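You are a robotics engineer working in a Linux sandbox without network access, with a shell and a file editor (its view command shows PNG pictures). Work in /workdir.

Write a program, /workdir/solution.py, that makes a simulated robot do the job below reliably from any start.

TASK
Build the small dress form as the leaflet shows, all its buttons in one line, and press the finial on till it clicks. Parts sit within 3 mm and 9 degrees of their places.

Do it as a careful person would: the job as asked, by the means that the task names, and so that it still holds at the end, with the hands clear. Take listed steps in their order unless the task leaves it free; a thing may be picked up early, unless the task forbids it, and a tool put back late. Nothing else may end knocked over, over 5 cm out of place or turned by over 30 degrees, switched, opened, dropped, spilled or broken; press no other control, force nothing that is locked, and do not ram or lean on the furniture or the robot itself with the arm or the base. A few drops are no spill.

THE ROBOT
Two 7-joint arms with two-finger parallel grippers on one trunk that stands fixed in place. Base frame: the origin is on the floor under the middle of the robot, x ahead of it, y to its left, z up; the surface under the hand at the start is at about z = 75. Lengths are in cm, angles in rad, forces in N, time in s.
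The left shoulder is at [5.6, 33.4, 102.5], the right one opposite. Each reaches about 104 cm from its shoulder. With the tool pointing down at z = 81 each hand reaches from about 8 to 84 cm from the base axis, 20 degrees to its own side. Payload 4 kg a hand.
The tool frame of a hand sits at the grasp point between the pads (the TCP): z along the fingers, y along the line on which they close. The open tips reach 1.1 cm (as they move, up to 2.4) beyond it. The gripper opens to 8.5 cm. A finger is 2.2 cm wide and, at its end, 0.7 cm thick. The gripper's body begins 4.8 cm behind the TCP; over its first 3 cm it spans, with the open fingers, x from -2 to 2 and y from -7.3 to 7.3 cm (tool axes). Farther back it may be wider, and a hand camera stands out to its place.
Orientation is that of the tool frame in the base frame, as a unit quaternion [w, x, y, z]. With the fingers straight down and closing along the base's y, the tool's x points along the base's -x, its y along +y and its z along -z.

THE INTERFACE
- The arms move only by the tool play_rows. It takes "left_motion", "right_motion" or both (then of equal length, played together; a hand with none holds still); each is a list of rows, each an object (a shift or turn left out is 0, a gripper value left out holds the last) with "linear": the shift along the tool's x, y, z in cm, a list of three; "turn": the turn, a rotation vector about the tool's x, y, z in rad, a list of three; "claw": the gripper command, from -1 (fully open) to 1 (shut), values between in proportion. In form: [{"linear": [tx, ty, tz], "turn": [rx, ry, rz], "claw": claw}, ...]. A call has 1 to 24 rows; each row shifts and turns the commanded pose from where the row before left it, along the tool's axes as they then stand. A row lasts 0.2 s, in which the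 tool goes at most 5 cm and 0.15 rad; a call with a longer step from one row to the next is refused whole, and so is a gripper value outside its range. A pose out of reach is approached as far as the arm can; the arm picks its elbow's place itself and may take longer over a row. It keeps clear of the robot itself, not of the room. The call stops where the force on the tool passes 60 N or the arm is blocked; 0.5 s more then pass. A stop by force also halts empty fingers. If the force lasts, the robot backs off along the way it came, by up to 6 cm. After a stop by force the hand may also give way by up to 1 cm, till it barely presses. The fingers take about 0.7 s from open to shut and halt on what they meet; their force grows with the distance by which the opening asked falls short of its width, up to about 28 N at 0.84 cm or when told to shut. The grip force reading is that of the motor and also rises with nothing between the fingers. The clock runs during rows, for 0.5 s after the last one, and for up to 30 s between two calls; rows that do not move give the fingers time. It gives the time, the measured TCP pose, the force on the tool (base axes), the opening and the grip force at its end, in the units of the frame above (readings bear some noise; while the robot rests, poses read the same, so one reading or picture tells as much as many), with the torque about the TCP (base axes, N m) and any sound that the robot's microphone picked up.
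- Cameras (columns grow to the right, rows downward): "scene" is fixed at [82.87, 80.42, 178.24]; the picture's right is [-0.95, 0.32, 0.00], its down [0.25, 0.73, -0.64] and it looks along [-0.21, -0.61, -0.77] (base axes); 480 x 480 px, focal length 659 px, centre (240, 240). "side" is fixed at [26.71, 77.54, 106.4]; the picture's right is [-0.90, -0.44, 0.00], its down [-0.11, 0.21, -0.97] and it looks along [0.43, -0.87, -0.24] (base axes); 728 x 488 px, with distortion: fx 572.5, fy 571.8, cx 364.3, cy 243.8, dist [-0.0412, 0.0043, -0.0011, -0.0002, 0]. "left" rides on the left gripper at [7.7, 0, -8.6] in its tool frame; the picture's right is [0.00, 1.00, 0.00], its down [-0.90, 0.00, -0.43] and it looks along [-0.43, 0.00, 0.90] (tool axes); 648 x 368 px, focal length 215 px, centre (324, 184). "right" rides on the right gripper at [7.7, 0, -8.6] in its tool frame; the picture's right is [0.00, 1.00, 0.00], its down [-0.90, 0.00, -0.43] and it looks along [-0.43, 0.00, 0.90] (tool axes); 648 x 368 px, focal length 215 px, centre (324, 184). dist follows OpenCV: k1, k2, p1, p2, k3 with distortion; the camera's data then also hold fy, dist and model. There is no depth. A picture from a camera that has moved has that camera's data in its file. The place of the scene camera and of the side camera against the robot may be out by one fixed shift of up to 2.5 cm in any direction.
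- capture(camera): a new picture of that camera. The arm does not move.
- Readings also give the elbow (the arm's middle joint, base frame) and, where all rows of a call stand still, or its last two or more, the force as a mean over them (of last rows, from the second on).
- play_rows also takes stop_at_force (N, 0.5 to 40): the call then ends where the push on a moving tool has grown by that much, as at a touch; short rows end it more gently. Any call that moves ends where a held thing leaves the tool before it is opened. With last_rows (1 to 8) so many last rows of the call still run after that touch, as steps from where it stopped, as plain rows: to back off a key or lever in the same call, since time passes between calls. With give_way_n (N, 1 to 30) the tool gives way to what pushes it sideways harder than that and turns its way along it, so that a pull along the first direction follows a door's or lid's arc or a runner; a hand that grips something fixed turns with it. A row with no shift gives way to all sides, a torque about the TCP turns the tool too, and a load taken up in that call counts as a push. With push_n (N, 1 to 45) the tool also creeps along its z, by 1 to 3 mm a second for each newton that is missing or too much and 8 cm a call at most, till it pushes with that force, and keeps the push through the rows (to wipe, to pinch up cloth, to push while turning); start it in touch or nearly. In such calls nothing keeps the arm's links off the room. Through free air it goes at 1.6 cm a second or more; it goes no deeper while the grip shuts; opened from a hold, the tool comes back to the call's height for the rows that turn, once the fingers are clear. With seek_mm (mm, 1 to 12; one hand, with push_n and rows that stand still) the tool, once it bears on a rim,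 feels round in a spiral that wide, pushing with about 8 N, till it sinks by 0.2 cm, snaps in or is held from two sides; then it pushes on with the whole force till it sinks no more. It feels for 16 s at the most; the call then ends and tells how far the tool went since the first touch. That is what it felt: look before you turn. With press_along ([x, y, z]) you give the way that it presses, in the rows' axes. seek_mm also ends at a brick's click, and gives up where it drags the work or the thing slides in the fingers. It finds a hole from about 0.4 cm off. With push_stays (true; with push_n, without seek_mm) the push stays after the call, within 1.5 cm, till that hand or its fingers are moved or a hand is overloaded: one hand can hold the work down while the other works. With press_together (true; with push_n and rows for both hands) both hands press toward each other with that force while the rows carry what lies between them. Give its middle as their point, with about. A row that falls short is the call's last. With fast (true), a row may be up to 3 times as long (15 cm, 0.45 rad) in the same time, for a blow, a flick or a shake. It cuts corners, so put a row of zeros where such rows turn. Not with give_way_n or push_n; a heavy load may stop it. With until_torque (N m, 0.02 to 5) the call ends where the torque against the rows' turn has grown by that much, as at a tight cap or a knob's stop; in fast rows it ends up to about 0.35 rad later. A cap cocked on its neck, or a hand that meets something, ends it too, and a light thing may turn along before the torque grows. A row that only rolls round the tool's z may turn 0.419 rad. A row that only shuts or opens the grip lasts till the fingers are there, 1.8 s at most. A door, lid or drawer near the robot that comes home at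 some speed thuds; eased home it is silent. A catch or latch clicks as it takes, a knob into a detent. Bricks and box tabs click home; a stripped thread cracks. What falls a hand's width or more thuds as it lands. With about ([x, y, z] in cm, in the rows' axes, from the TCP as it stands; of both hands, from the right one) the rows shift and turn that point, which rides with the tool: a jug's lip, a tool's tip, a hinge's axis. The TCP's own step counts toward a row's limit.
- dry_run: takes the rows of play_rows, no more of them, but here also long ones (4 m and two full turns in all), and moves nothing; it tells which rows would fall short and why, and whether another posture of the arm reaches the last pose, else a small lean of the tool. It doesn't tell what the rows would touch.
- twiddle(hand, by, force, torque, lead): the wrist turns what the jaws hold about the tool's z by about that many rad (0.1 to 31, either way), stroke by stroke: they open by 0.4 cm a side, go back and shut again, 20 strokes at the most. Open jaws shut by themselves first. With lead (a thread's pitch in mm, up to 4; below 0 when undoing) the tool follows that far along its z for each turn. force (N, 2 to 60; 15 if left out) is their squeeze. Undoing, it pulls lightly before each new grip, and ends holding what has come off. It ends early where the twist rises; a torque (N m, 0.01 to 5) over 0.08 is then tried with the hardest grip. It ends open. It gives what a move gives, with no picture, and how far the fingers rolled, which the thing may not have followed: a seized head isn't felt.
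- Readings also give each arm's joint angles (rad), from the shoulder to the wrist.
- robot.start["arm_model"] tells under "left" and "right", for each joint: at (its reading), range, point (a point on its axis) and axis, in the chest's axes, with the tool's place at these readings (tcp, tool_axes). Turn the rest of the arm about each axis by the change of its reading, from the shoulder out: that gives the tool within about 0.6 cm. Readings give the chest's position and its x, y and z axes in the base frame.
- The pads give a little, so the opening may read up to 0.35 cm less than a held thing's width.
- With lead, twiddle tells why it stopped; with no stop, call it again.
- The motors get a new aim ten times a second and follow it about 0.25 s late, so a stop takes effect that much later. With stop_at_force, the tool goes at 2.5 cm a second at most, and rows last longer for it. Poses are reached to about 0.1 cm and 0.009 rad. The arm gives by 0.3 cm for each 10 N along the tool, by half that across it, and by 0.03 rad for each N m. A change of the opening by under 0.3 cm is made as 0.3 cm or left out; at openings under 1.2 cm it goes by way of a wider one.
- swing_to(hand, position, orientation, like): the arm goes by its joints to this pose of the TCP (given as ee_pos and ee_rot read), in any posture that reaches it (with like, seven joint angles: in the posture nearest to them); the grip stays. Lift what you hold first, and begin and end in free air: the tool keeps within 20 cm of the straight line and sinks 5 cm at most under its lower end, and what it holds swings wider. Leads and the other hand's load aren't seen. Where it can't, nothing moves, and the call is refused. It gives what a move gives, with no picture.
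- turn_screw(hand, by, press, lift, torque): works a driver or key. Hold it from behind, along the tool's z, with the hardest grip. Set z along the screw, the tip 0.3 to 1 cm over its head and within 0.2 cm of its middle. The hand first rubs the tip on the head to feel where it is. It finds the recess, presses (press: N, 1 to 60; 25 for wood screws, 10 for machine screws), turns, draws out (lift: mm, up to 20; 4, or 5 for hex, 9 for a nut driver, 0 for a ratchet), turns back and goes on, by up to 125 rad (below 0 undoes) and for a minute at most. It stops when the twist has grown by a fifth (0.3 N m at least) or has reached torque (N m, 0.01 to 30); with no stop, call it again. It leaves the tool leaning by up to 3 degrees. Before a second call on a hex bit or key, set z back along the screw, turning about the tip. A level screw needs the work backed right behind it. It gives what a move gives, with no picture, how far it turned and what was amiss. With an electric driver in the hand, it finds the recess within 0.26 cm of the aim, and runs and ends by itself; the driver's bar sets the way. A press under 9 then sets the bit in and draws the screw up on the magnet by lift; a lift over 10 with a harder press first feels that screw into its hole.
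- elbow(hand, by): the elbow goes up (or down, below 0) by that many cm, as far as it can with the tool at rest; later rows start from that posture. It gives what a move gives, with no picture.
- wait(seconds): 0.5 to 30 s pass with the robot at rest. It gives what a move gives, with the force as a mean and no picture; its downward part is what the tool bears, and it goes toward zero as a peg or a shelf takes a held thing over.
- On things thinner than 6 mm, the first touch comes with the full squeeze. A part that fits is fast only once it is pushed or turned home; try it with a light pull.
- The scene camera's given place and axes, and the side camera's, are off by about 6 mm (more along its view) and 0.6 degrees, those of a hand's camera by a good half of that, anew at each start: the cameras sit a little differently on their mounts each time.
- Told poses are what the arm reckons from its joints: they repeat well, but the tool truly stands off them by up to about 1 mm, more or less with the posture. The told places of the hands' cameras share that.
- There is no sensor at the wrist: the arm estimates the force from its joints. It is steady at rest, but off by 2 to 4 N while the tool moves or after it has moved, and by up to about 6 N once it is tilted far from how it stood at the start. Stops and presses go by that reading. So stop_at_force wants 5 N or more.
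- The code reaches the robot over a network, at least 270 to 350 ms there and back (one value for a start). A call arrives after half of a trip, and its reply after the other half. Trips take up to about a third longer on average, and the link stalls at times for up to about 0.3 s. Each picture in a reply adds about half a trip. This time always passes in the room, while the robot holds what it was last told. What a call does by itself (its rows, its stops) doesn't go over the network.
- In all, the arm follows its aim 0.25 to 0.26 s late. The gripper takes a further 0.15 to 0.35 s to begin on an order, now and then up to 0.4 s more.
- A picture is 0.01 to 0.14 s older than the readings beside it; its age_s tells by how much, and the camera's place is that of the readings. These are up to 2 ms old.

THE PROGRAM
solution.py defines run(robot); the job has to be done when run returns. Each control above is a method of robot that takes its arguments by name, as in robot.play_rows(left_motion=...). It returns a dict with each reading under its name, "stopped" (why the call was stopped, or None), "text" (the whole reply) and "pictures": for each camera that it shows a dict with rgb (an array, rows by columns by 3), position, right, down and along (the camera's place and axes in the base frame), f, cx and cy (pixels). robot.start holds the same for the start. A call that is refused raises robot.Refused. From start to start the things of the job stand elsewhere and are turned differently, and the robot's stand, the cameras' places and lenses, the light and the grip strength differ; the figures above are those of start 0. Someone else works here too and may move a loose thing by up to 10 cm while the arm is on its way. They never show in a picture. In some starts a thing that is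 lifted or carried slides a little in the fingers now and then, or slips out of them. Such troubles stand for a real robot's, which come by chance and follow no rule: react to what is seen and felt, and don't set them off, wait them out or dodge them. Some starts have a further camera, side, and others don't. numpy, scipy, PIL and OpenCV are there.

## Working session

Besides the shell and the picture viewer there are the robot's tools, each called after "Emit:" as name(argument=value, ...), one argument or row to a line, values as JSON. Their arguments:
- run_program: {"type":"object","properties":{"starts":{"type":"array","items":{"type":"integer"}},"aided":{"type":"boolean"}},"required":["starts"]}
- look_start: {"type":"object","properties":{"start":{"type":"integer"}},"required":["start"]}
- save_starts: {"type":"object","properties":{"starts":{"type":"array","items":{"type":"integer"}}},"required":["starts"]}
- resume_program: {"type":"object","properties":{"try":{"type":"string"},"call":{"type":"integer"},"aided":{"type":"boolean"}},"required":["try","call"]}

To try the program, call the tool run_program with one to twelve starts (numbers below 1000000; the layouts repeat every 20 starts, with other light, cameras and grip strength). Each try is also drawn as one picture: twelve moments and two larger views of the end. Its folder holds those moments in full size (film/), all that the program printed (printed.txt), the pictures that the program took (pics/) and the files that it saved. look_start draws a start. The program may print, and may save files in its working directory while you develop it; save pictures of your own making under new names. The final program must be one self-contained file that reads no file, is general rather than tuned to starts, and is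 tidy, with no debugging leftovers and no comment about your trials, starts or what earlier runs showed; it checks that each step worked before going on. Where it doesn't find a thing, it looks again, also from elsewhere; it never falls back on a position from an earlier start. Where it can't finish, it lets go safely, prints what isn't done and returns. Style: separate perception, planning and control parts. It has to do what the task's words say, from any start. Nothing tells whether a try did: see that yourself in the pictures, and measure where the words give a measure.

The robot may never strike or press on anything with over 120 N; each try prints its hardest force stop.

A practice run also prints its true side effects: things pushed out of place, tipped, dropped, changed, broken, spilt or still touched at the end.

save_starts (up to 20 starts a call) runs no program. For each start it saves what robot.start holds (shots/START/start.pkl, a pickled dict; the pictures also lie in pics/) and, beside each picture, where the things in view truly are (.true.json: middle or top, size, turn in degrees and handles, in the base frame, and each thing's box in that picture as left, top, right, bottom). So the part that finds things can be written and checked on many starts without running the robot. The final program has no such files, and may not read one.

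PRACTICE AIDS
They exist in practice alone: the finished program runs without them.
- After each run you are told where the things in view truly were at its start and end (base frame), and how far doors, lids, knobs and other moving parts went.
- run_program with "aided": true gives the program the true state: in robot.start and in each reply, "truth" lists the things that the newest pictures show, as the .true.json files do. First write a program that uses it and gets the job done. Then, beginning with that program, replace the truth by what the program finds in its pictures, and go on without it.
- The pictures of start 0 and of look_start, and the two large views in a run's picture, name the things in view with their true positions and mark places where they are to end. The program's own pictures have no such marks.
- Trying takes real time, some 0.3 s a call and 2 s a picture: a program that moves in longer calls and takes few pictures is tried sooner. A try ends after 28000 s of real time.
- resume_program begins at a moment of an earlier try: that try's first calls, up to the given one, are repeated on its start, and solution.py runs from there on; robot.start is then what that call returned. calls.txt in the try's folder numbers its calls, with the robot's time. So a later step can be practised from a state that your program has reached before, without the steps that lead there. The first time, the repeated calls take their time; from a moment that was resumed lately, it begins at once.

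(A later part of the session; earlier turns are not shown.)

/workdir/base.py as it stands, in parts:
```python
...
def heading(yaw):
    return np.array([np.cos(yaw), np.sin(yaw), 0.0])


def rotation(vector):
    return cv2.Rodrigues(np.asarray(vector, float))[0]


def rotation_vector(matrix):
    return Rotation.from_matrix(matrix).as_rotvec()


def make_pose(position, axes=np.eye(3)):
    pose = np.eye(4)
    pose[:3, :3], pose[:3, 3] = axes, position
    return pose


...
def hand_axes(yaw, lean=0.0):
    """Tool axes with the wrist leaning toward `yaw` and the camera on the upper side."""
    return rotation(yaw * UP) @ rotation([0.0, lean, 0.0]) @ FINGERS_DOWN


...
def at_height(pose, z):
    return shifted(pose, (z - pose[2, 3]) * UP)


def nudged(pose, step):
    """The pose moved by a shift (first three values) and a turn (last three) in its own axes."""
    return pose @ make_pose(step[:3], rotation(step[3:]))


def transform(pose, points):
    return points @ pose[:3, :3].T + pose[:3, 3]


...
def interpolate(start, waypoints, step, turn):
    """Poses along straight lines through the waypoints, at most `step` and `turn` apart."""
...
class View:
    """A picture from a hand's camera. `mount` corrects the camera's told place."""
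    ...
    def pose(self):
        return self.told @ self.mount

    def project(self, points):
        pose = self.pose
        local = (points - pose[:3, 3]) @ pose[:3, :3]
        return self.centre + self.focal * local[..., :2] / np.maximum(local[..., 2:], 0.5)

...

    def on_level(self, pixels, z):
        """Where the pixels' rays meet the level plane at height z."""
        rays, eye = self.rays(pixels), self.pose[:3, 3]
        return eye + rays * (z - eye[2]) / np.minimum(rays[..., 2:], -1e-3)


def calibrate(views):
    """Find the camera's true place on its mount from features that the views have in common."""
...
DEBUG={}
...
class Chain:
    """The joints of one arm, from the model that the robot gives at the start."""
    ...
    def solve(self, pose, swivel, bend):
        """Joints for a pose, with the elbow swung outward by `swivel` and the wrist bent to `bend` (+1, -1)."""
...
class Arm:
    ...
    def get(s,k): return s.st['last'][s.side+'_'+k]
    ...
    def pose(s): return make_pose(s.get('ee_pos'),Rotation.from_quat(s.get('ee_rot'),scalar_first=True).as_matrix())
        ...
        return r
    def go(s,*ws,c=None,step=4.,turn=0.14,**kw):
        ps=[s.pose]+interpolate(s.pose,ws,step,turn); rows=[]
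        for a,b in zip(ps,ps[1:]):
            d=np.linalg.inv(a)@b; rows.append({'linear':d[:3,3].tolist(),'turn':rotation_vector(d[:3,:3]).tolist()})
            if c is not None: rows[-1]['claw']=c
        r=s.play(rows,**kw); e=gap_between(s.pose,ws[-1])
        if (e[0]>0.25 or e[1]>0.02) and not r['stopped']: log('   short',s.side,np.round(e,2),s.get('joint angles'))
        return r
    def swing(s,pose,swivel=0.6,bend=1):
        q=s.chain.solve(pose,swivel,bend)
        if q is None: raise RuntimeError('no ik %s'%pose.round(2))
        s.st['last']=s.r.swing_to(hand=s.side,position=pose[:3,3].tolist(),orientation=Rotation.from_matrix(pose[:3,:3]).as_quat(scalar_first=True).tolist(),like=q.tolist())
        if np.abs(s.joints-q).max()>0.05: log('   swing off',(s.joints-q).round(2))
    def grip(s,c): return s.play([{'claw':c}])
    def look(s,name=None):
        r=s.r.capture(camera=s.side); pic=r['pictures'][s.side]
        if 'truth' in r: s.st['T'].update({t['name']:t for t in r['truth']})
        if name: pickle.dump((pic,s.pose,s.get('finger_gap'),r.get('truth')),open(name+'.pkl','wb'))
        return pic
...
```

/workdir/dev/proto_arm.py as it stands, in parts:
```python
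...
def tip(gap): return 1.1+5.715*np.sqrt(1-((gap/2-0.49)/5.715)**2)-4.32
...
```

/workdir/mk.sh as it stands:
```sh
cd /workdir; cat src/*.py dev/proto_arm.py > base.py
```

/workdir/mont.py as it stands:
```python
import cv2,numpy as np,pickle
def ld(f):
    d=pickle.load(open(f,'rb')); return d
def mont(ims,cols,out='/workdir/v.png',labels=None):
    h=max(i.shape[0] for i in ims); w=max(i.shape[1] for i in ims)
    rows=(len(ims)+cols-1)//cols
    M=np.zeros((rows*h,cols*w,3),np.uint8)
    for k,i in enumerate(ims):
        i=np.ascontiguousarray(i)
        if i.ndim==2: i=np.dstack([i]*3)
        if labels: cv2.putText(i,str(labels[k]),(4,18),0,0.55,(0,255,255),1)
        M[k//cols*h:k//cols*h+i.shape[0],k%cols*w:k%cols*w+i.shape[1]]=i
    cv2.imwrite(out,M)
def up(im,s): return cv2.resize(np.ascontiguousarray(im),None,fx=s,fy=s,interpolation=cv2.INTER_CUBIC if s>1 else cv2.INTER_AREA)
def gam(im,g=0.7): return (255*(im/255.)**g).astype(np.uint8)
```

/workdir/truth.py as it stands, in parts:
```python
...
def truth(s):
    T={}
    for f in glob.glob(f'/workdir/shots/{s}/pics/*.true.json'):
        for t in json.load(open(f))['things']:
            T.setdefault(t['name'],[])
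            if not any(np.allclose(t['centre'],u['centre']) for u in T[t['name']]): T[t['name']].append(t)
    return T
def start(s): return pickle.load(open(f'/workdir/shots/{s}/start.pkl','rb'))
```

```bash
cd /workdir; cat > t.py <<'E'
from base import *; from truth import *
np.set_printoptions(precision=4,suppress=True,linewidth=200)
for side in ('left','right'):
    rel=[]
    for s in range(20):
        d=start(s); T=make_pose(d[side+'_ee_pos'],Rotation.from_quat(d[side+'_ee_rot'],scalar_first=True).as_matrix())
        M=np.linalg.inv(T)@View(d['pictures'][side],T,8.5).told
        rel.append(np.r_[M[:3,3],M[:3,2],M[:3,0]])
    print(np.mean(rel,0),np.std(rel,0))
for s in range(20):
    T=truth(s); f=np.array(T['dress form foot'][0]['centre'][:2]); o=[]
    for n,v in T.items():
        c=np.array(v[0]['centre'][:2])
        if n in('book',) or np.linalg.norm(c-f)<19: continue
        if (c[0]<53 and abs(c[1])>4) or (c[1]>12 and c[0]<68): o.append(n.split()[0][:4]+n.split()[-1][0])
    print(s,o)
E
python3 t.py
python3 - <<'E'
import re
s=open('/workdir/dev/proto_arm.py').read()
s=s.replace("ps=[s.pose]+interpolate(s.pose,ws,step,turn); rows=[]","""ps=[s.pose]+interpolate(s.pose,ws,step,turn); rows=[]
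        if ease: ps=ps[:-1]+[interpolate(ps[-2],[ps[-1]],step/5,turn/5)[k] for k in []]+[blend(ps[-2],ps[-1],0.6),blend(ps[-2],ps[-1],0.9),ps[-1],ps[-1]]""")
s=s.replace("step=4.,turn=0.14,**kw","step=4.,turn=0.14,ease=True,**kw")
s+='''
def blend(a,b,u): return make_pose(a[:3,3]+(b[:3,3]-a[:3,3])*u,a[:3,:3]@rotation(u*rotation_vector(a[:3,:3].T@b[:3,:3])))
'''
open('/workdir/dev/proto_arm.py','w').write(s)
E
sh mk.sh; cat base.py > solution.py; cat >> solution.py <<'E'
V=[((46,30,105),0,0),((54,18,104),1.57,0),((58,0,104),2.2,0.45),((72,10,104),3.14,0.45),((72,32,104),3.14,0.45),((52,30,104),3.9,0)]
def run(robot):
    st={'last':robot.start,'T':{t['name']:t for t in robot.start['truth']}}
    L=Arm(robot,'left',st); R=Arm(robot,'right',st)
    for A in (R,L):
        A.go(at_height(A.pose,max(105,A.pose[2,3])))
    for A in (R,L):
        A.swing(make_pose([40,40*A.sg,106],hand_axes(0.3*A.sg)),0.7)
    for A in (R,L):
        for k,(p,y,l) in enumerate(V):
            A.go(make_pose([p[0],p[1]*A.sg,p[2]],hand_axes(y*A.sg,l)),step=4.8); A.look(f'{A.side}{k}')
        A.go(make_pose([40,42*A.sg,106],hand_axes(3.5*A.sg)))
    T=st['T']; f=np.array(T['dress form foot']['centre'][:2])
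    pickle.dump(T,open('truth.pkl','wb'))
    for n,t in list(T.items()):
        c=np.array(t['centre']); 
        if n in('book','dress form leaflet') or np.linalg.norm(c[:2]-f)<19: continue
        if not((c[0]<53 and abs(c[1])>4) or (c[1]>12 and c[0]<68)): continue
        A=L if c[1]>0 else R; sg=A.sg
        if A.chain.solve(make_pose([c[0],c[1],103],hand_axes(1.5*sg)),0.7,1) is None: continue
        A.swing(make_pose([c[0],c[1],103],hand_axes(0.3*sg)),0.8)
        for k,(y,l,fw) in enumerate([(0.3,0,0),(0.3,-0.45,4),(1.87,0,0),(3.14,0.45,-1),(3.44,0,0),(5.0,0,0)]):
            p=np.array([c[0],c[1],80.5])+heading(y*sg)*(-fw)
            if k==4: A.go(make_pose(p,hand_axes(3.3*sg)))
            A.go(make_pose(p,hand_axes(y*sg,l))); A.look(n.replace(' ','_')+f'_{A.side}_{k}')
        A.go(at_height(A.pose,104),make_pose([40,42*A.sg,106],hand_axes(3.5*A.sg)))
    L.swing(make_pose([45,14,112],hand_axes(0)),0.7)
    R.swing(make_pose([45,-6,126],hand_axes(1.57,-1.12)),0.7) if R.chain.solve(make_pose([45,-6,126],hand_axes(1.57,-1.12)),0.7,1) is not None else None
E
python3 - <<'E'
import sys; sys.path.insert(0,'/workdir')
s=open('/workdir/solution.py').read()
s=s[:s.index("    L.swing(make_pose([45,14,112]")]
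s+='''    if abs(f[0]-64.3)<0.05 and abs(f[1]-3.8)<0.05:
        L.swing(make_pose([45,14,112],hand_axes(0.01)),0.7)
        R.swing(make_pose([45,-3,121],hand_axes(-1.57,1.57+0.445)),0.7)
        for k,(y,c) in enumerate([(0,-1),(1.57,-1),(1.57,-0.3),(1.57,0.4),(3.14,0.4)]):
            L.go(make_pose([45,14,112],hand_axes(y)),c=c); L.grip(c); R.look('grip%d'%k); pickle.dump((L.pose,L.get('finger_gap')),open('gripL%d.pkl'%k,'wb'))
'''
open('/workdir/solution.py','w').write(s)
from base import *; from truth import *
c=Chain(start(0),'right')
for z in (112,116,121):
  for l in (1.2,1.57,2.0):
    print(z,l,c.solve(make_pose([45,-3,z],hand_axes(-1.57,l)),0.7,1))
E
```

```text
[ 7.6837 -0.0171 -8.6153 -0.4301  0.0001  0.9028  0.0001  1.     -0.0001] [0.0622 0.0536 0.013  0.001  0.0008 0.0005 0.0012 0.     0.0007]
[ 7.6654  0.0254 -8.6718 -0.43   -0.      0.9028  0.0001  1.      0.0001] [0.0681 0.0581 0.0142 0.001  0.0007 0.0005 0.0012 0.     0.0007]
0 ['blues', 'yells', 'grees', 'purps', 'reds', 'creas']
1 ['blues', 'grees', 'reds', 'topf']
2 ['blues', 'yells', 'grees', 'orans', 'reds']
3 ['yells', 'grees', 'purps', 'reds', 'creas', 'neckr']
4 ['blues', 'grees', 'purps', 'teals', 'reds']
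5 ['blues', 'pinks', 'purps', 'orans', 'topf']
6 ['blues', 'reds']
7 ['blues', 'reds', 'neckr', 'topf']
8 ['blues', 'grees', 'reds']
9 ['blues', 'pinks', 'orans', 'teals', 'reds']
10 ['blues', 'yells', 'grees', 'pinks', 'reds', 'neckr']
11 ['turnc', 'hipd', 'blues', 'yells', 'grees', 'reds']
12 ['yells', 'grees', 'reds']
13 ['turnc', 'blues', 'yells', 'grees', 'purps', 'reds']
14 ['blues', 'grees', 'reds']
15 ['turnc', 'blues', 'yells', 'reds', 'neckr', 'topf']
16 ['turnc', 'blues', 'reds']
17 ['turnc', 'grees', 'purps', 'reds', 'creas', 'neckp', 'topf']
18 ['blues']
19 ['turnc', 'blues', 'reds', 'creas', 'neckp']
112 1.2 [-0.76070223  0.66754273 -1.23437847  1.85386451 -0.76936605  0.77696157
  1.81377464]
112 1.57 [-0.68837907  0.83284702 -1.03085927  1.99503313 -1.25687879  0.93073815
  2.45955576]
112 2.0 [-0.49387755  1.08961438 -0.81110419  2.03136198 -1.48099205  1.31430598
  2.91947107]
116 1.2 [-0.79919671  0.62309593 -1.2992717   1.78190719 -0.72524217  0.83919868
  1.68810077]
116 1.57 [-0.73407369  0.7675177  -1.10590808  1.95574462 -1.23688494  0.94016122
  2.3330134 ]
116 2.0 [-0.5264742   1.00442648 -0.87408123  2.03488212 -1.52140614  1.29770098
  2.84115089]
121 1.2 [-0.83431078  0.57573281 -1.36608505  1.67668004 -0.68028442  0.9229354
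  1.5440088 ]
121 1.57 [-0.79194642  0.69649652 -1.19888166  1.88891173 -1.20529586  0.95735546
  2.16965381]
121 2.0 [-0.57442697  0.90460862 -0.96019668  2.02013966 -1.56543741  1.27261918
  2.72937891]
```

Emit:
run_program(
  starts=[20,29,31,37,23,24,25,35,39],
  aided=true,
)

```text
start 20: the program crashed; ended at 283 s after 122 calls; force stops 0; side effects: none; picture: runs/007_start20/film.png
truly, at the start (base frame, cm): dress form foot middle [64.3, 3.8, 87.2], turned 87.0 degrees; turned column middle [77.9, -8.6, 76.6], turned -151.0 degrees; hip disc middle [50.9, 3.1, 75.4], turned 46.0 degrees; blue slice middle [67.1, 27.0, 75.8], turned -79.0 degrees; yellow slice middle [46.9, -29.5, 75.8], turned -22.0 degrees; green slice middle [50.0, 17.3, 75.8], turned -63.0 degrees; pink slice middle [76.1, 31.5, 75.8], turned 174.0 degrees; purple slice middle [48.2, -15.7, 75.8], turned 78.0 degrees; orange slice middle [76.5, 8.1, 75.8], turned 116.0 degrees; teal slice middle [57.2, -18.5, 75.8], turned -112.0 degrees; red slice middle [56.8, 33.7, 75.8], turned 21.0 degrees; cream shoulder slice middle [59.2, 23.5, 76.0], turned -93.0 degrees; neck piece middle [60.9, -6.4, 75.7], turned 42.0 degrees; neck ring middle [55.5, -37.6, 75.4], turned -173.0 degrees; top finial middle [69.4, -32.8, 76.3], turned 134.0 degrees; book middle [77.3, -20.7, 78.9], turned -96.0 degrees
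truly, at the end (base frame, cm): dress form foot middle [64.3, 3.8, 87.2], turned 87.0 degrees; turned column middle [77.9, -8.6, 76.6], turned -151.0 degrees; hip disc middle [50.9, 3.1, 75.4], turned 46.0 degrees; blue slice middle [67.1, 27.0, 75.8], turned -79.0 degrees; yellow slice middle [46.9, -29.5, 75.8], turned -22.0 degrees; green slice middle [50.0, 17.3, 75.8], turned -63.0 degrees; pink slice middle [76.1, 31.5, 75.8], turned 174.0 degrees; purple slice middle [48.2, -15.7, 75.8], turned 78.0 degrees; orange slice middle [76.5, 8.1, 75.8], turned 116.0 degrees; teal slice middle [57.2, -18.5, 75.8], turned -112.0 degrees; red slice middle [56.8, 33.7, 75.8], turned 21.0 degrees; cream shoulder slice middle [59.2, 23.5, 76.0], turned -93.0 degrees; neck piece middle [60.9, -6.4, 75.7], turned 42.0 degrees; neck ring middle [55.5, -37.6, 75.4], turned -173.0 degrees; top finial middle [69.4, -32.8, 76.3], turned 134.0 degrees
Traceback (most recent call last):
  File "solution.py", line 323, in run
    R.swing(make_pose([45,-3,121],hand_axes(-1.57,1.57+0.445)),0.7)
    ~~~~~~~^^^^^^^^^^^^^^^^^^^^^^^^^^^^^^^^^^^^^^^^^^^^^^^^^^^^^^^^
  File "solution.py", line 283, in swing
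    s.st['last']=s.r.swing_to(hand=s.side,position=pose[:3,3].tolist(),orientation=Rotation.from_matrix(pose[:3,:3]).as_quat(scalar_first=True).tolist(),like=q.tolist())
                 ~~~~~~~~~~~~^^^^^^^^^^^^^^^^^^^^^^^^^^^^^^^^^^^^^^^^^^^^^^^^^^^^^^^^^^^^^^^^^^^^^^^^^^^^^^^^^^^^^^^^^^^^^^^^^^^^^^^^^^^^^^^^^^^^^^^^^^^^^^^^^^^^^^^^^^^^
Refused: it found no way there; nothing moved

start 29: the program ran to its end; ended at 236 s after 105 calls; force stops 0; side effects: none; picture: runs/007_start29/film.png
truly, at the start (base frame, cm): dress form foot middle [64.7, 0.8, 87.2], turned -94.0 degrees; turned column middle [73.9, 11.6, 76.6], turned 60.0 degrees; hip disc middle [52.9, -6.4, 75.4], turned 2.0 degrees; blue slice middle [64.1, 33.1, 75.8], turned -116.0 degrees; yellow slice middle [57.1, -41.7, 75.8], turned 23.0 degrees; green slice middle [48.6, 3.9, 75.8], turned -129.0 degrees; pink slice middle [66.5, 21.1, 75.8], turned 106.0 degrees; purple slice middle [54.7, -14.9, 75.8], turned -117.0 degrees; orange slice middle [48.1, 16.3, 75.8], turned 45.0 degrees; teal slice middle [50.1, -27.4, 75.8], turned -168.0 degrees; red slice middle [48.3, 29.7, 75.8], turned -164.0 degrees; cream shoulder slice middle [63.7, 11.2, 76.0], turned 174.0 degrees; neck piece middle [58.0, 18.4, 75.7], turned -17.0 degrees; neck ring middle [70.2, -38.1, 75.4], turned 27.0 degrees; top finial middle [62.1, -31.7, 76.3], turned 79.0 degrees; book middle [77.3, -20.7, 78.9], turned -96.0 degrees
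truly, at the end (base frame, cm): dress form foot middle [64.7, 0.8, 87.2], turned -94.0 degrees; turned column middle [73.9, 11.6, 76.6], turned 60.0 degrees; hip disc middle [52.9, -6.4, 75.4], turned 2.0 degrees; blue slice middle [64.1, 33.1, 75.8], turned -116.0 degrees; yellow slice middle [57.1, -41.7, 75.8], turned 23.0 degrees; green slice middle [48.6, 3.9, 75.8], turned -129.0 degrees; pink slice middle [66.5, 21.1, 75.8], turned 106.0 degrees; purple slice middle [54.7, -14.9, 75.8], turned -117.0 degrees; orange slice middle [48.1, 16.3, 75.8], turned 45.0 degrees; teal slice middle [50.1, -27.4, 75.8], turned -168.0 degrees; red slice middle [48.3, 29.7, 75.8], turned -164.0 degrees; cream shoulder slice middle [63.7, 11.2, 76.0], turned 174.0 degrees; neck piece middle [58.0, 18.4, 75.7], turned -17.0 degrees; neck ring middle [70.2, -38.1, 75.4], turned 27.0 degrees; top finial middle [62.1, -31.7, 76.3], turned 79.0 degrees

start 31: the program ran to its end; ended at 273 s after 120 calls; force stops 0; side effects: none; picture: runs/007_start31/film.png
truly, at the start (base frame, cm): dress form foot middle [67.6, 10.1, 87.2], turned 175.0 degrees; turned column middle [45.9, -10.4, 76.6], turned -159.0 degrees; hip disc middle [46.1, 8.7, 75.4], turned 82.0 degrees; blue slice middle [55.4, 32.1, 75.8], turned 55.0 degrees; yellow slice middle [43.0, -39.7, 75.8], turned -41.0 degrees; green slice middle [43.6, 18.5, 75.8], turned -169.0 degrees; pink slice middle [65.3, 24.6, 75.8], turned 175.0 degrees; purple slice middle [48.4, -2.5, 75.8], turned -44.0 degrees; orange slice middle [68.0, -3.8, 75.8], turned 89.0 degrees; teal slice middle [64.1, -35.6, 75.8], turned -78.0 degrees; red slice middle [43.1, 31.8, 75.8], turned 78.0 degrees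; cream shoulder slice middle [56.7, 20.4, 76.0], turned -81.0 degrees; neck piece middle [73.5, 36.1, 75.7], turned -115.0 degrees; neck ring middle [56.2, 5.6, 75.4], turned -44.0 degrees; top finial middle [57.8, -14.4, 76.3], turned -179.0 degrees; book middle [72.3, -20.7, 78.9], turned -96.0 degrees
truly, at the end (base frame, cm): dress form foot middle [67.6, 10.1, 87.2], turned 175.0 degrees; turned column middle [41.3, -6.0, 76.6], turned -165.0 degrees; hip disc middle [46.1, 8.7, 75.4], turned 82.0 degrees; blue slice middle [55.4, 32.1, 75.8], turned 55.0 degrees; yellow slice middle [43.0, -39.7, 75.8], turned -41.0 degrees; green slice middle [43.6, 18.5, 75.8], turned -169.0 degrees; pink slice middle [65.3, 24.6, 75.8], turned 175.0 degrees; purple slice middle [48.4, -2.5, 75.8], turned -44.0 degrees; orange slice middle [68.0, -3.8, 75.8], turned 89.0 degrees; teal slice middle [64.1, -35.6, 75.8], turned -78.0 degrees; red slice middle [43.1, 31.8, 75.8], turned 78.0 degrees; cream shoulder slice middle [56.7, 20.4, 76.0], turned -81.0 degrees; neck piece middle [73.5, 36.1, 75.7], turned -115.0 degrees; neck ring middle [56.2, 5.6, 75.4], turned -44.0 degrees; top finial middle [57.8, -14.4, 76.3], turned -179.0 degrees; book middle [72.4, -50.1, 78.9], turned -88.0 degrees

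start 37: the program ran to its end; ended at 313 s after 135 calls; force stops 0; side effects: none; picture: runs/007_start37/film.png
truly, at the start (base frame, cm): dress form foot middle [73.1, 6.9, 87.2], turned -76.0 degrees; turned column middle [47.3, -13.9, 76.6], turned 95.0 degrees; hip disc middle [67.5, 19.9, 75.4], turned 127.0 degrees; blue slice middle [70.3, 42.5, 75.8], turned -120.0 degrees; yellow slice middle [69.0, -25.5, 75.8], turned 5.0 degrees; green slice middle [53.6, 30.8, 75.8], turned -84.0 degrees; pink slice middle [69.5, 31.8, 75.8], turned -140.0 degrees; purple slice middle [43.8, 8.0, 75.8], turned -76.0 degrees; orange slice middle [58.8, 3.4, 75.8], turned 121.0 degrees; teal slice middle [54.9, -23.2, 75.8], turned -39.0 degrees; red slice middle [54.4, 41.4, 75.8], turned 135.0 degrees; cream shoulder slice middle [57.6, 18.1, 76.0], turned -103.0 degrees; neck piece middle [48.0, 23.4, 75.7], turned -92.0 degrees; neck ring middle [59.2, -9.2, 75.4], turned 116.0 degrees; top finial middle [52.3, -7.2, 76.3], turned 67.0 degrees; book middle [77.3, -10.7, 78.9], turned -96.0 degrees
truly, at the end (base frame, cm): dress form foot middle [73.1, 6.9, 87.2], turned -76.0 degrees; turned column middle [47.3, -13.9, 76.6], turned 95.0 degrees; hip disc middle [67.5, 19.9, 75.4], turned 127.0 degrees; blue slice middle [70.3, 42.5, 75.8], turned -120.0 degrees; yellow slice middle [69.0, -25.5, 75.8], turned 5.0 degrees; green slice middle [53.6, 30.8, 75.8], turned -84.0 degrees; pink slice middle [69.5, 31.8, 75.8], turned -140.0 degrees; purple slice middle [43.8, 8.0, 75.8], turned -76.0 degrees; orange slice middle [58.8, 3.4, 75.8], turned 121.0 degrees; teal slice middle [54.9, -23.2, 75.8], turned -39.0 degrees; red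 slice middle [54.4, 41.4, 75.8], turned 135.0 degrees; cream shoulder slice middle [57.6, 18.1, 76.0], turned -103.0 degrees; neck piece middle [48.0, 23.4, 75.7], turned -92.0 degrees; neck ring middle [59.2, -9.2, 75.4], turned 116.0 degrees; top finial middle [52.3, -7.2, 76.3], turned 67.0 degrees

start 23: the program ran to its end; ended at 271 s after 120 calls; force stops 0; side effects: none; picture: runs/007_start23/film.png
truly, at the start (base frame, cm): dress form foot middle [63.8, -1.5, 87.2], turned 166.0 degrees; turned column middle [59.9, -14.9, 76.6], turned -93.0 degrees; hip disc middle [46.1, -2.3, 75.4], turned 50.0 degrees; blue slice middle [71.6, 32.0, 75.8], turned 9.0 degrees; yellow slice middle [49.6, -28.7, 75.8], turned -3.0 degrees; green slice middle [49.3, 12.7, 75.8], turned 99.0 degrees; pink slice middle [71.5, 23.9, 75.8], turned 2.0 degrees; purple slice middle [50.6, -19.5, 75.8], turned 86.0 degrees; orange slice middle [67.7, 12.7, 75.8], turned 75.0 degrees; teal slice middle [61.2, -24.6, 75.8], turned -102.0 degrees; red slice middle [59.4, 27.8, 75.8], turned -151.0 degrees; cream shoulder slice middle [58.0, 17.2, 76.0], turned -91.0 degrees; neck piece middle [79.6, -8.3, 75.7], turned -71.0 degrees; neck ring middle [46.7, -45.2, 75.4], turned 9.0 degrees; top finial middle [54.9, -42.3, 76.3], turned -72.0 degrees
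truly, at the end (base frame, cm): dress form foot middle [63.8, -1.5, 87.2], turned 166.0 degrees; turned column middle [59.9, -14.9, 76.6], turned -93.0 degrees; hip disc middle [46.1, -2.3, 75.4], turned 50.0 degrees; blue slice middle [71.6, 32.0, 75.8], turned 9.0 degrees; yellow slice middle [49.6, -28.7, 75.8], turned -3.0 degrees; green slice middle [49.3, 12.7, 75.8], turned 99.0 degrees; pink slice middle [71.5, 23.9, 75.8], turned 2.0 degrees; purple slice middle [50.6, -19.5, 75.8], turned 86.0 degrees; orange slice middle [67.7, 12.7, 75.8], turned 75.0 degrees; teal slice middle [61.2, -24.6, 75.8], turned -102.0 degrees; red slice middle [59.4, 27.8, 75.8], turned -151.0 degrees; cream shoulder slice middle [58.0, 17.2, 76.0], turned -91.0 degrees; neck piece middle [79.6, -8.3, 75.7], turned -71.0 degrees; neck ring middle [46.7, -45.2, 75.4], turned 9.0 degrees; top finial middle [54.9, -42.3, 76.3], turned -72.0 degrees

start 24: the program ran to its end; ended at 233 s after 105 calls; force stops 0; side effects: none; picture: runs/007_start24/film.png
truly, at the start (base frame, cm): dress form foot middle [71.7, -7.2, 87.2], turned 40.0 degrees; turned column middle [48.4, -1.4, 76.6], turned -47.0 degrees; hip disc middle [62.5, -21.5, 75.4], turned 107.0 degrees; blue slice middle [60.0, 26.8, 75.8], turned -85.0 degrees; yellow slice middle [57.4, -46.9, 75.8], turned -27.0 degrees; green slice middle [49.6, 10.4, 75.8], turned -74.0 degrees; pink slice middle [76.3, 26.3, 75.8], turned -57.0 degrees; purple slice middle [49.6, -11.2, 75.8], turned 111.0 degrees; orange slice middle [68.9, 10.7, 75.8], turned -34.0 degrees; teal slice middle [51.3, -36.2, 75.8], turned 143.0 degrees; red slice middle [50.0, 27.4, 75.8], turned 27.0 degrees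; cream shoulder slice middle [57.9, 7.0, 76.0], turned -80.0 degrees; neck piece middle [77.7, 8.9, 75.7], turned 9.0 degrees; neck ring middle [71.9, -36.9, 75.4], turned -109.0 degrees; top finial middle [57.9, -14.9, 76.3], turned 102.0 degrees; book middle [77.3, -25.7, 78.9], turned -96.0 degrees
truly, at the end (base frame, cm): dress form foot middle [71.7, -7.2, 87.2], turned 40.0 degrees; turned column middle [48.4, -1.4, 76.6], turned -47.0 degrees; hip disc middle [62.5, -21.5, 75.4], turned 107.0 degrees; blue slice middle [60.0, 26.8, 75.8], turned -85.0 degrees; yellow slice middle [57.4, -46.9, 75.8], turned -27.0 degrees; green slice middle [49.6, 10.4, 75.8], turned -74.0 degrees; pink slice middle [76.3, 26.3, 75.8], turned -57.0 degrees; purple slice middle [49.6, -11.2, 75.8], turned 111.0 degrees; orange slice middle [68.9, 10.7, 75.8], turned -34.0 degrees; teal slice middle [51.3, -36.2, 75.8], turned 143.0 degrees; red slice middle [50.0, 27.4, 75.8], turned 27.0 degrees; cream shoulder slice middle [57.9, 7.0, 76.0], turned -80.0 degrees; neck piece middle [77.7, 8.9, 75.7], turned 9.0 degrees; neck ring middle [71.9, -36.9, 75.4], turned -109.0 degrees; top finial middle [57.9, -14.9, 76.3], turned 102.0 degrees

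start 25: the program ran to its end; ended at 254 s after 105 calls; force stops 0; side effects: none; picture: runs/007_start25/film.png
truly, at the start (base frame, cm): dress form foot middle [65.9, 8.6, 87.2], turned -100.0 degrees; turned column middle [62.1, -6.4, 76.6], turned -28.0 degrees; hip disc middle [59.8, -15.5, 75.4], turned 136.0 degrees; blue slice middle [52.3, 31.1, 75.8], turned 51.0 degrees; yellow slice middle [55.2, -42.7, 75.8], turned 96.0 degrees; green slice middle [51.0, 13.8, 75.8], turned -123.0 degrees; pink slice middle [65.8, 38.9, 75.8], turned 28.0 degrees; purple slice middle [51.9, -6.0, 75.8], turned -27.0 degrees; orange slice middle [64.5, 28.7, 75.8], turned -127.0 degrees; teal slice middle [55.3, -25.0, 75.8], turned 168.0 degrees; red slice middle [76.1, 38.1, 75.8], turned 117.0 degrees; cream shoulder slice middle [77.3, 17.9, 76.0], turned -100.0 degrees; neck piece middle [76.9, -1.1, 75.7], turned 25.0 degrees; neck ring middle [73.1, -30.7, 75.4], turned -128.0 degrees; top finial middle [51.1, -33.2, 76.3], turned -162.0 degrees; book middle [77.3, -15.7, 78.9], turned -96.0 degrees
truly, at the end (base frame, cm): dress form foot middle [65.9, 8.6, 87.2], turned -100.0 degrees; turned column middle [62.1, -6.4, 76.6], turned -28.0 degrees; hip disc middle [59.8, -15.5, 75.4], turned 136.0 degrees; blue slice middle [52.3, 31.1, 75.8], turned 51.0 degrees; yellow slice middle [55.2, -42.7, 75.8], turned 96.0 degrees; green slice middle [51.0, 13.8, 75.8], turned -123.0 degrees; pink slice middle [65.8, 38.9, 75.8], turned 28.0 degrees; purple slice middle [51.9, -6.0, 75.8], turned -27.0 degrees; orange slice middle [64.5, 28.7, 75.8], turned -127.0 degrees; teal slice middle [55.3, -25.0, 75.8], turned 168.0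 degrees; red slice middle [76.1, 38.1, 75.8], turned 117.0 degrees; cream shoulder slice middle [77.3, 17.9, 76.0], turned -100.0 degrees; neck piece middle [76.9, -1.1, 75.7], turned 25.0 degrees; neck ring middle [73.1, -30.7, 75.4], turned -128.0 degrees; top finial middle [51.1, -33.2, 76.3], turned -162.0 degrees

start 35: the program ran to its end; ended at 268 s after 120 calls; force stops 0; side effects: none; picture: runs/007_start35/film.png
truly, at the start (base frame, cm): dress form foot middle [57.9, 0.1, 87.2], turned 180.0 degrees; turned column middle [52.9, -44.9, 76.6], turned 48.0 degrees; hip disc middle [43.5, 6.3, 75.4], turned -45.0 degrees; blue slice middle [54.6, 30.6, 75.8], turned -83.0 degrees; yellow slice middle [44.2, -27.3, 75.8], turned -94.0 degrees; green slice middle [47.5, 14.8, 75.8], turned -10.0 degrees; pink slice middle [69.7, 23.0, 75.8], turned 40.0 degrees; purple slice middle [69.8, -8.3, 75.8], turned -169.0 degrees; orange slice middle [68.5, 13.7, 75.8], turned 19.0 degrees; teal slice middle [50.8, -16.2, 75.8], turned 151.0 degrees; red slice middle [43.8, 24.7, 75.8], turned 3.0 degrees; cream shoulder slice middle [59.2, 18.0, 76.0], turned 77.0 degrees; neck piece middle [71.3, -1.7, 75.7], turned 10.0 degrees; neck ring middle [52.6, -27.3, 75.4], turned 169.0 degrees; top finial middle [46.5, -42.3, 76.3], turned -112.0 degrees; book middle [72.3, -20.7, 78.9], turned -96.0 degrees
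truly, at the end (base frame, cm): dress form foot middle [57.9, 0.1, 87.2], turned 180.0 degrees; turned column middle [52.9, -44.9, 76.6], turned 48.0 degrees; hip disc middle [43.5, 6.3, 75.4], turned -45.0 degrees; blue slice middle [54.6, 30.6, 75.8], turned -83.0 degrees; yellow slice middle [42.9, -32.8, 75.8], turned -95.0 degrees; green slice middle [47.5, 14.8, 75.8], turned -10.0 degrees; pink slice middle [69.7, 23.0, 75.8], turned 40.0 degrees; purple slice middle [69.8, -8.3, 75.8], turned -169.0 degrees; orange slice middle [68.5, 13.7, 75.8], turned 19.0 degrees; teal slice middle [50.8, -16.2, 75.8], turned 151.0 degrees; red slice middle [43.8, 24.7, 75.8], turned 3.0 degrees; cream shoulder slice middle [59.2, 18.0, 76.0], turned 77.0 degrees; neck piece middle [71.3, -1.7, 75.7], turned 10.0 degrees; neck ring middle [52.6, -27.3, 75.4], turned 169.0 degrees; top finial middle [46.5, -42.3, 76.3], turned -112.0 degrees; book middle [72.4, -50.1, 78.9], turned -88.0 degrees

start 39: the program ran to its end; ended at 242 s after 105 calls; force stops 0; side effects: none; picture: runs/007_start39/film.png
truly, at the start (base frame, cm): dress form foot middle [64.3, 6.8, 87.2], turned -83.0 degrees; turned column middle [50.5, -15.7, 76.6], turned 119.0 degrees; hip disc middle [61.0, -12.5, 75.4], turned 66.0 degrees; blue slice middle [60.0, 40.0, 75.8], turned -90.0 degrees; yellow slice middle [50.0, 8.2, 75.8], turned -130.0 degrees; green slice middle [52.4, 18.5, 75.8], turned 12.0 degrees; pink slice middle [72.6, 31.7, 75.8], turned 150.0 degrees; purple slice middle [77.1, 6.2, 75.8], turned -93.0 degrees; orange slice middle [76.6, 17.3, 75.8], turned 68.0 degrees; teal slice middle [53.1, -26.7, 75.8], turned 158.0 degrees; red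 slice middle [50.2, 30.4, 75.8], turned -52.0 degrees; cream shoulder slice middle [64.5, 27.5, 76.0], turned 84.0 degrees; neck piece middle [67.6, 44.3, 75.7], turned 80.0 degrees; neck ring middle [59.7, -3.8, 75.4], turned -110.0 degrees; top finial middle [65.9, -26.2, 76.3], turned -156.0 degrees; book middle [77.3, -10.7, 78.9], turned -96.0 degrees
truly, at the end (base frame, cm): dress form foot middle [64.3, 6.8, 87.2], turned -83.0 degrees; turned column middle [50.5, -15.7, 76.6], turned 119.0 degrees; hip disc middle [61.0, -12.5, 75.4], turned 66.0 degrees; blue slice middle [60.0, 40.0, 75.8], turned -90.0 degrees; yellow slice middle [50.0, 8.2, 75.8], turned -130.0 degrees; green slice middle [52.4, 18.5, 75.8], turned 12.0 degrees; pink slice middle [72.6, 31.7, 75.8], turned 150.0 degrees; purple slice middle [77.1, 6.2, 75.8], turned -93.0 degrees; orange slice middle [76.6, 17.3, 75.8], turned 68.0 degrees; teal slice middle [53.1, -26.7, 75.8], turned 158.0 degrees; red slice middle [50.2, 30.4, 75.8], turned -52.0 degrees; cream shoulder slice middle [64.5, 27.5, 76.0], turned 84.0 degrees; neck piece middle [67.6, 44.3, 75.7], turned 80.0 degrees; neck ring middle [59.7, -3.8, 75.4], turned -110.0 degrees; top finial middle [65.9, -26.2, 76.3], turned -156.0 degrees
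```

```bash
cd /workdir; tail -n 3 runs/007*/log.txt | cut -c1-150 | head -40; python3 -c "
from mont import *
import glob
d='runs/007_start20'
mont([gam(ld(f'{d}/grip{k}.pkl')[0]['rgb'][::-1,::-1,::-1][:,130:520]) for k in range(5)],5)"
```

```text
==> runs/007_start20/log.txt <==
   swing off [ 0.01 -0.02  0.06  0.01 -0.05 -0.02  0.01]

==> runs/007_start23/log.txt <==
   short left [0.25 0.01] [-0.113, 0.117, 0.169, 1.689, -0.021, 1.344, -0.066]

==> runs/007_start31/log.txt <==
   short right [0.61 0.06] [-0.915, 0.922, -1.278, 2.531, 1.826, 1.016, 1.131]
   short left [0.47 0.04] [-0.572, 1.164, -1.497, 2.527, 1.716, 1.464, 0.855]
   short left [0.28 0.01] [-1.175, 0.855, -1.909, 1.67, 0.806, 1.752, -1.052]

==> runs/007_start37/log.txt <==
   short left [0.26 0.01] [0.063, 0.099, 0.358, 1.714, -0.031, 1.333, -0.061]

==> runs/007_start39/log.txt <==
   swing off [ 0.01 -0.02  0.07  0.   -0.06 -0.02  0.02]Traceback (most recent call last):
  File "<string>", line 5, in <module>
    mont([gam(ld(f'{d}/grip{k}.pkl')[0]['rgb'][::-1,::-1,::-1][:,130:520]) for k in range(5)],5)
              ~~^^^^^^^^^^^^^^^^^^^^
  File "/workdir/mont.py", line 3, in ld
    d=pickle.load(open(f,'rb')); return d
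                  ~~~~^^^^^^^^
FileNotFoundError: [Errno 2] No such file or directory: 'runs/007_start20/grip0.pkl'
```

```bash
cd /workdir
python3 -c "
from mont import *; from base import *
import glob
ims=[];lab=[]
for s,n in [(37,'turned_column'),(37,'neck_piece'),(37,'top_finial'),(35,'neck_ring'),(31,'hip_disc'),(23,'cream_shoulder_slice')]:
    for k in (0,1,3):
        f=glob.glob(f'runs/007_start{s}/{n}_*_{k}.pkl')[0]; d=ld(f); v=View(*d[:3])
        t=[t for t in d[3] if t['name']==n.replace('_',' ')][0]
        u=v.project(np.array(t['centre'])).astype(int); r=int(max(t['size'])*8.5+8)
        im=cv2.getRectSubPix(v.rgb,(2*r,2*r),(float(u[0]),float(u[1])))
        ims.append(gam(cv2.resize(im[::-1,::-1,::-1].copy(),(300,300),interpolation=cv2.INTER_CUBIC),0.75))
mont(ims,6)"
```

```text
(no output)
```

View /workdir/v.png

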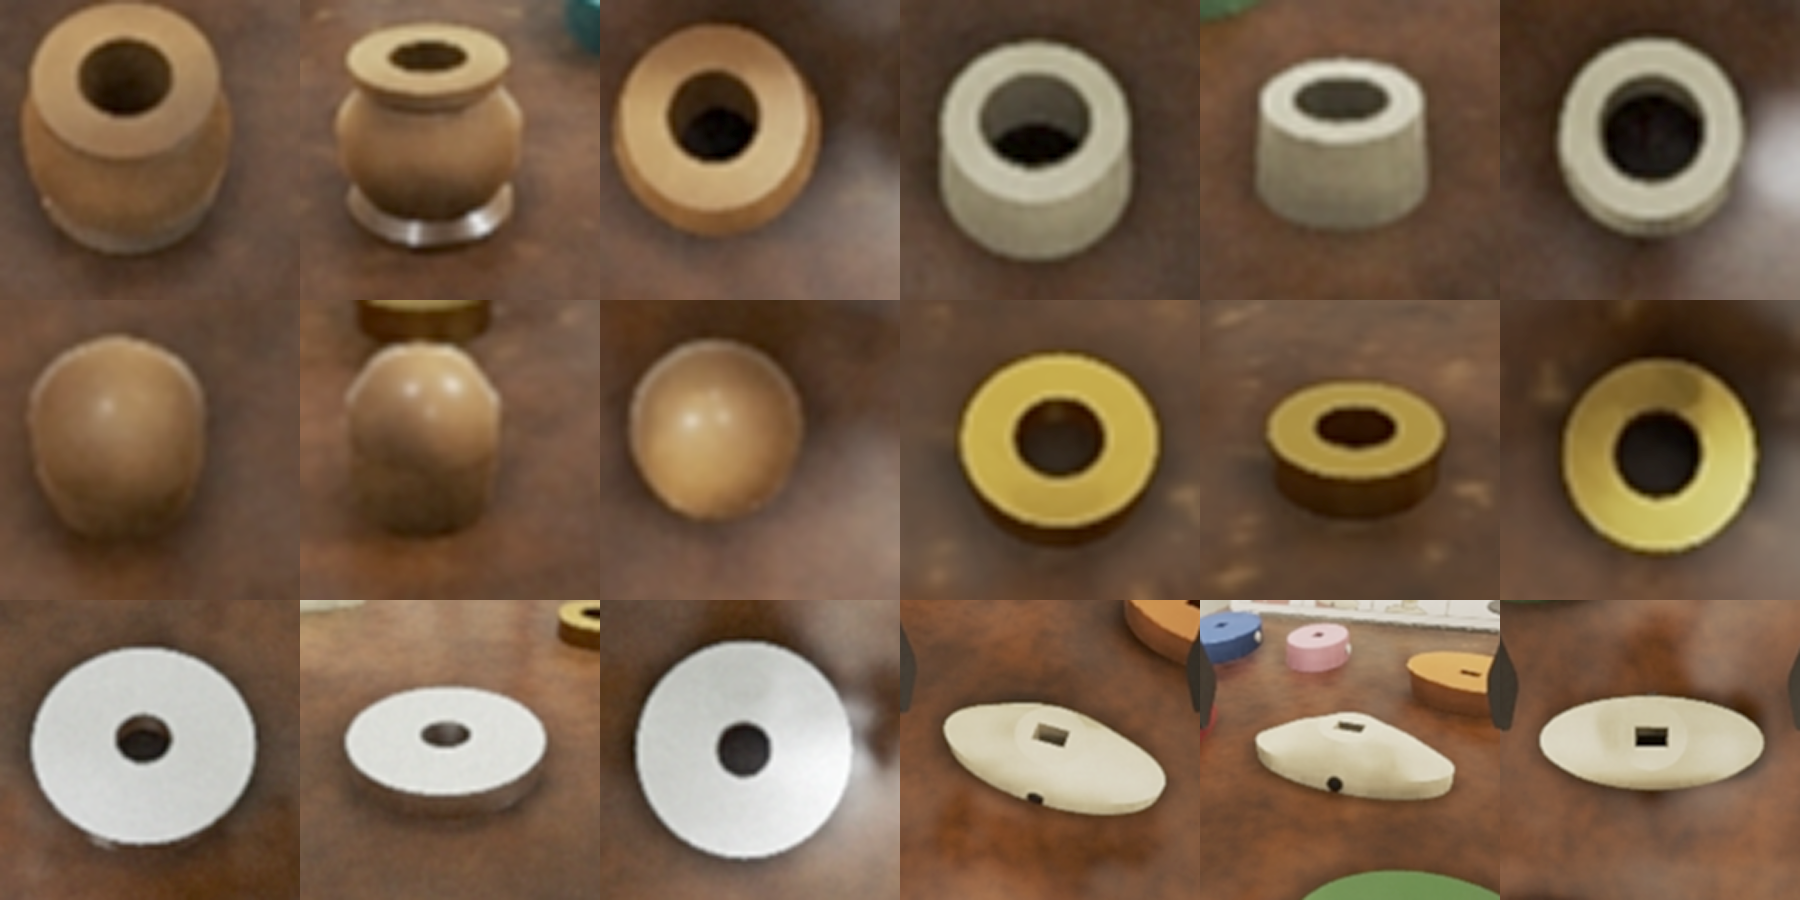

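```bash
cd /workdir; cat > src/10_shapes.py <<'E'


# ======================================================================================
# What the parts and the hand look like.
# ======================================================================================

def oval(z, length, width=None, offset=0.0):
    """A level ring of points with these half axes, its middle `offset` along y."""
    angles = np.linspace(0, 2 * np.pi, 48, endpoint=False)
    return np.column_stack([length * np.cos(angles), offset + (width or length) * np.sin(angles),
                            np.full(len(angles), z)])


def oblong(z, length, width):
    return np.array([[length, width, z], [-length, width, z], [-length, -width, z], [length, -width, z]])


def fingertip(opening):
    """How far the fingertips reach beyond the tool's point at this opening."""
    return np.sqrt(5.715 ** 2 - (opening / 2 - 0.49) ** 2) - 3.22


def finger_solids(opening):
    """The fingers and the palm as convex clouds of corner points, in the tool's frame."""
    half, tip = opening / 2, fingertip(opening)
    knuckle = max(6.4, half + 3.1)
    pad = [(half, tip), (half + 0.75, tip), (half + 1.5, tip - 3.8), (half, tip - 3.8)]
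    links = [(half, tip - 3.8), (half + 1.6, tip - 3.3), (half + 3.1, tip - 4.6), (knuckle, -6.0),
             (knuckle, -9.0), (0.5, -9.0), (0.5, -7.0)]
    palm = [(0.0, -4.8), (3.0, -4.8), (3.8, -8.0), (0.0, -8.0)]
    return [np.array([(x, side * y, z) for y, z in profile for x in (-depth, depth)])
            for profile, depth in ((pad, 1.1), (links, 2.0), (palm, 2.0)) for side in (-1, 1)]
E
python3 - <<'E'
s=open('/workdir/src/30_camera.py').read()
s=s.replace('''    def on_level(self''','''    def cover(self, solids, margin=2):
        """A mask of the pixels that these convex clouds of points cover."""
        mask = np.zeros(self.rgb.shape[:2], np.uint8)
        for solid in solids:
            hull = cv2.convexHull(np.round(self.project(solid)).astype(np.int32))
            cv2.fillConvexPoly(mask, hull, 1)
        return cv2.dilate(mask, np.ones((2 * margin + 1,) * 2, np.uint8)) > 0

    def fingers(self):
        return self.cover([transform(self.tool, solid) for solid in finger_solids(self.opening)], 4)

    def sample(self, image, pixels):
        """The image's values at pixels that are given as a two-dimensional array of places."""
        return cv2.remap(image, pixels.astype(np.float32), None, cv2.INTER_LINEAR,
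                         borderMode=cv2.BORDER_REPLICATE)

    def shows(self, pixels, hidden):
        """Which of the pixels lie in the picture and outside the mask `hidden`."""
        column, row = np.moveaxis(np.round(pixels).astype(int), -1, 0)
        rows, columns = hidden.shape
        inside = (column > 1) & (column < columns - 2) & (row > 1) & (row < rows - 2)
        return inside & ~hidden[np.clip(row, 0, rows - 1), np.clip(column, 0, columns - 1)]

    def on_level(self''')
open('/workdir/src/30_camera.py','w').write(s)
E
cat > src/32_fit.py <<'E'


def silhouette(view, pose, rings):
    """The segments, as pairs of points, that bound the picture of a convex stack of rings."""
    points = np.vstack(rings)
    hull = cv2.convexHull(view.project(transform(pose, points)).astype(np.float32), returnPoints=False).ravel()
    return np.stack([points[hull], points[np.roll(hull, -1)]], 1)


def loop(ring):
    return np.stack([ring, np.roll(ring, -1, 0)], 1)


def edge_points(view, pose, segments, hidden, spacing=2.0):
    """Points spread along the segments' pictures, with their pixels and the normals there."""
    ends = view.project(transform(pose, segments))
    run = ends[:, 1] - ends[:, 0]
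    lengths = np.maximum(np.linalg.norm(run, axis=1), 1e-6)
    total = np.cumsum(lengths)
    marks = np.arange(spacing / 2, total[-1], max(spacing, total[-1] / 400))
    index = np.searchsorted(total, marks)
    share = 1 - (total[index] - marks) / lengths[index]
    points = segments[index, 0] + share[:, None] * (segments[index, 1] - segments[index, 0])
    pixels = view.project(transform(pose, points))
    normals = (run / lengths[:, None])[index] @ [[0, -1], [1, 0]]
    off_corner = (lengths[index] < 8) | (np.minimum(share, 1 - share) * lengths[index] > 1.5)
    keep = view.shows(pixels, hidden) & off_corner
    return points[keep], pixels[keep], normals[keep]


def search_edges(view, pixels, normals, reach):
    """How far along each normal the picture has an edge, and that edge's contrast."""
    offsets = np.arange(-reach - 1.0, reach + 1.01, 0.5)
    lines = pixels[:, None] + offsets[:, None] * normals[:, None]
    along = (normals @ [[0, 1], [-1, 0]])[:, None]
    profile = sum(view.sample(view.smooth, lines + side * along) for side in (-1, 0, 1)) / 3
    slope = np.linalg.norm(profile[:, 2:] - profile[:, :-2], axis=2)
    before, middle, after = slope[:, :-2], slope[:, 1:-1], slope[:, 2:]
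    peaks = np.where((middle >= before) & (middle >= after), middle, 0.0)
    best = np.argmax(np.sqrt(peaks) * np.exp(-0.5 * (offsets[2:-2] / reach) ** 2), axis=1)
    before, middle, after, peaks = (array[np.arange(len(best)), best] for array in (before, middle, after, peaks))
    fraction = (after - before) / np.maximum(2 * (2 * middle - before - after), 1e-6)
    return offsets[2:-2][best] + 0.5 * np.clip(fraction, -0.5, 0.5), peaks


@dataclass
class Fit:
    pose: np.ndarray
    match: float
    count: int


def fit_outline(edges, pose, views, freedom, reaches=(6, 4, 2.5, 1.5, 1.5), hidden=None, carried=None):
    """Move a model until its edges lie on those in the views.

    `edges(view, pose)` gives the model's visible segments and `freedom` how far it is likely to be
    from `pose` along and about its own axes. `carried` tells how it has moved from view to view.
    """
    hidden = hidden or [view.fingers() for view in views]
    carried = carried or [np.eye(4)] * len(views)
    stiffness = 1 / np.maximum(freedom, 1e-6) ** 2
    moved, match, count = np.zeros(6), 0.0, 0
    for reach in reaches:
        rows = []
        for view, mask, motion in zip(views, hidden, carried):
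            seen = motion @ pose
            points, pixels, normals = edge_points(view, seen, edges(view, seen), mask)
            if len(points):
                slopes = [np.sum((view.project(transform(nudged(seen, 1e-3 * step), points)) - pixels) * normals, 1)
                          for step in np.eye(6)]
                rows.append(np.column_stack([1e3 * np.transpose(slopes), *search_edges(view, pixels, normals, reach)]))
        if not rows:
            return Fit(pose, 0.0, 0)
        rows = np.vstack(rows)
        slopes, offsets, contrast = rows[:, :6], rows[:, 6], rows[:, 7]
        step = np.zeros(6)
        for scale in np.geomspace(reach / 1.5, reach / 5, 5):
            misses = offsets - slopes @ step
            weights = np.clip((contrast - 3) / 15, 0, 1) / (1 + (misses / scale) ** 2) ** 2
            weighted = slopes.T * weights
            step = np.linalg.solve(weighted @ slopes + np.diag(stiffness), weighted @ offsets - stiffness * moved)
        pose, moved = nudged(pose, step), moved + step
        match, count = np.mean((np.abs(offsets - slopes @ step) < 0.7) & (contrast > 4)), len(rows)
    return Fit(pose, match, count)
E
sh mk.sh; cat > dev/prep.py <<'E'
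import sys; sys.path.insert(0,'/workdir')
from base import *
import glob,os
np.set_printoptions(precision=3,suppress=True,linewidth=200)
M={}
for d in sorted(glob.glob('/workdir/runs/00[67]_*')):
  for side in ('left','right'):
    V=[View(*pickle.load(open(f'{d}/{side}{k}.pkl','rb'))[:3]) for k in range(6)]
    m,n=calibrate(V); M[d,side]=m
    rel=np.array([np.r_[(np.linalg.inv(v.tool)@v.told)[:3,3],rotation_vector((np.linalg.inv(v.tool)@v.told)[:3,:3])] for v in V])
    if '007' in d: print(d[-2:],side,n,DEBUG['step'][:3],np.degrees(DEBUG['step'][3:]),'told',rel.mean(0)[:3],rel.std(0))
pickle.dump(M,open('/workdir/mounts.pkl','wb'))
E
python3 dev/prep.py | head -8
```

```text
20 left 483 [-0.101  0.043  0.314] [-0.149  0.253  0.293] told [ 7.666  0.037 -8.623] [0.047 0.043 0.018 0.    0.    0.001]
20 right 887 [-0.045  0.047 -0.276] [ 0.101  0.172 -0.026] told [ 7.725 -0.01  -8.649] [0.057 0.035 0.017 0.001 0.001 0.001]
23 left 664 [-0.004 -0.036  0.007] [ 0.061  0.35  -0.106] told [ 7.672  0.028 -8.626] [0.038 0.032 0.013 0.001 0.001 0.001]
23 right 1147 [0.042 0.267 0.029] [-0.348  0.074 -0.295] told [ 7.714  0.018 -8.645] [0.047 0.053 0.016 0.001 0.001 0.001]
24 left 469 [ 0.107 -0.019 -0.184] [-0.265 -0.038  0.038] told [ 7.705 -0.025 -8.624] [0.064 0.05  0.026 0.001 0.002 0.   ]
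24 right 657 [-0.07  -0.197 -0.36 ] [0.16  0.077 0.103] told [ 7.667 -0.048 -8.709] [0.075 0.06  0.037 0.002 0.002 0.001]
25 left 644 [-0.047 -0.205  0.27 ] [-0.065  0.07  -0.076] told [ 7.71  -0.021 -8.617] [0.052 0.056 0.023 0.001 0.001 0.001]
25 right 792 [ 0.356 -0.104  0.169] [-0.184  0.119  0.25 ] told [ 7.661 -0.035 -8.677] [0.071 0.06  0.02  0.001 0.002 0.001]
```

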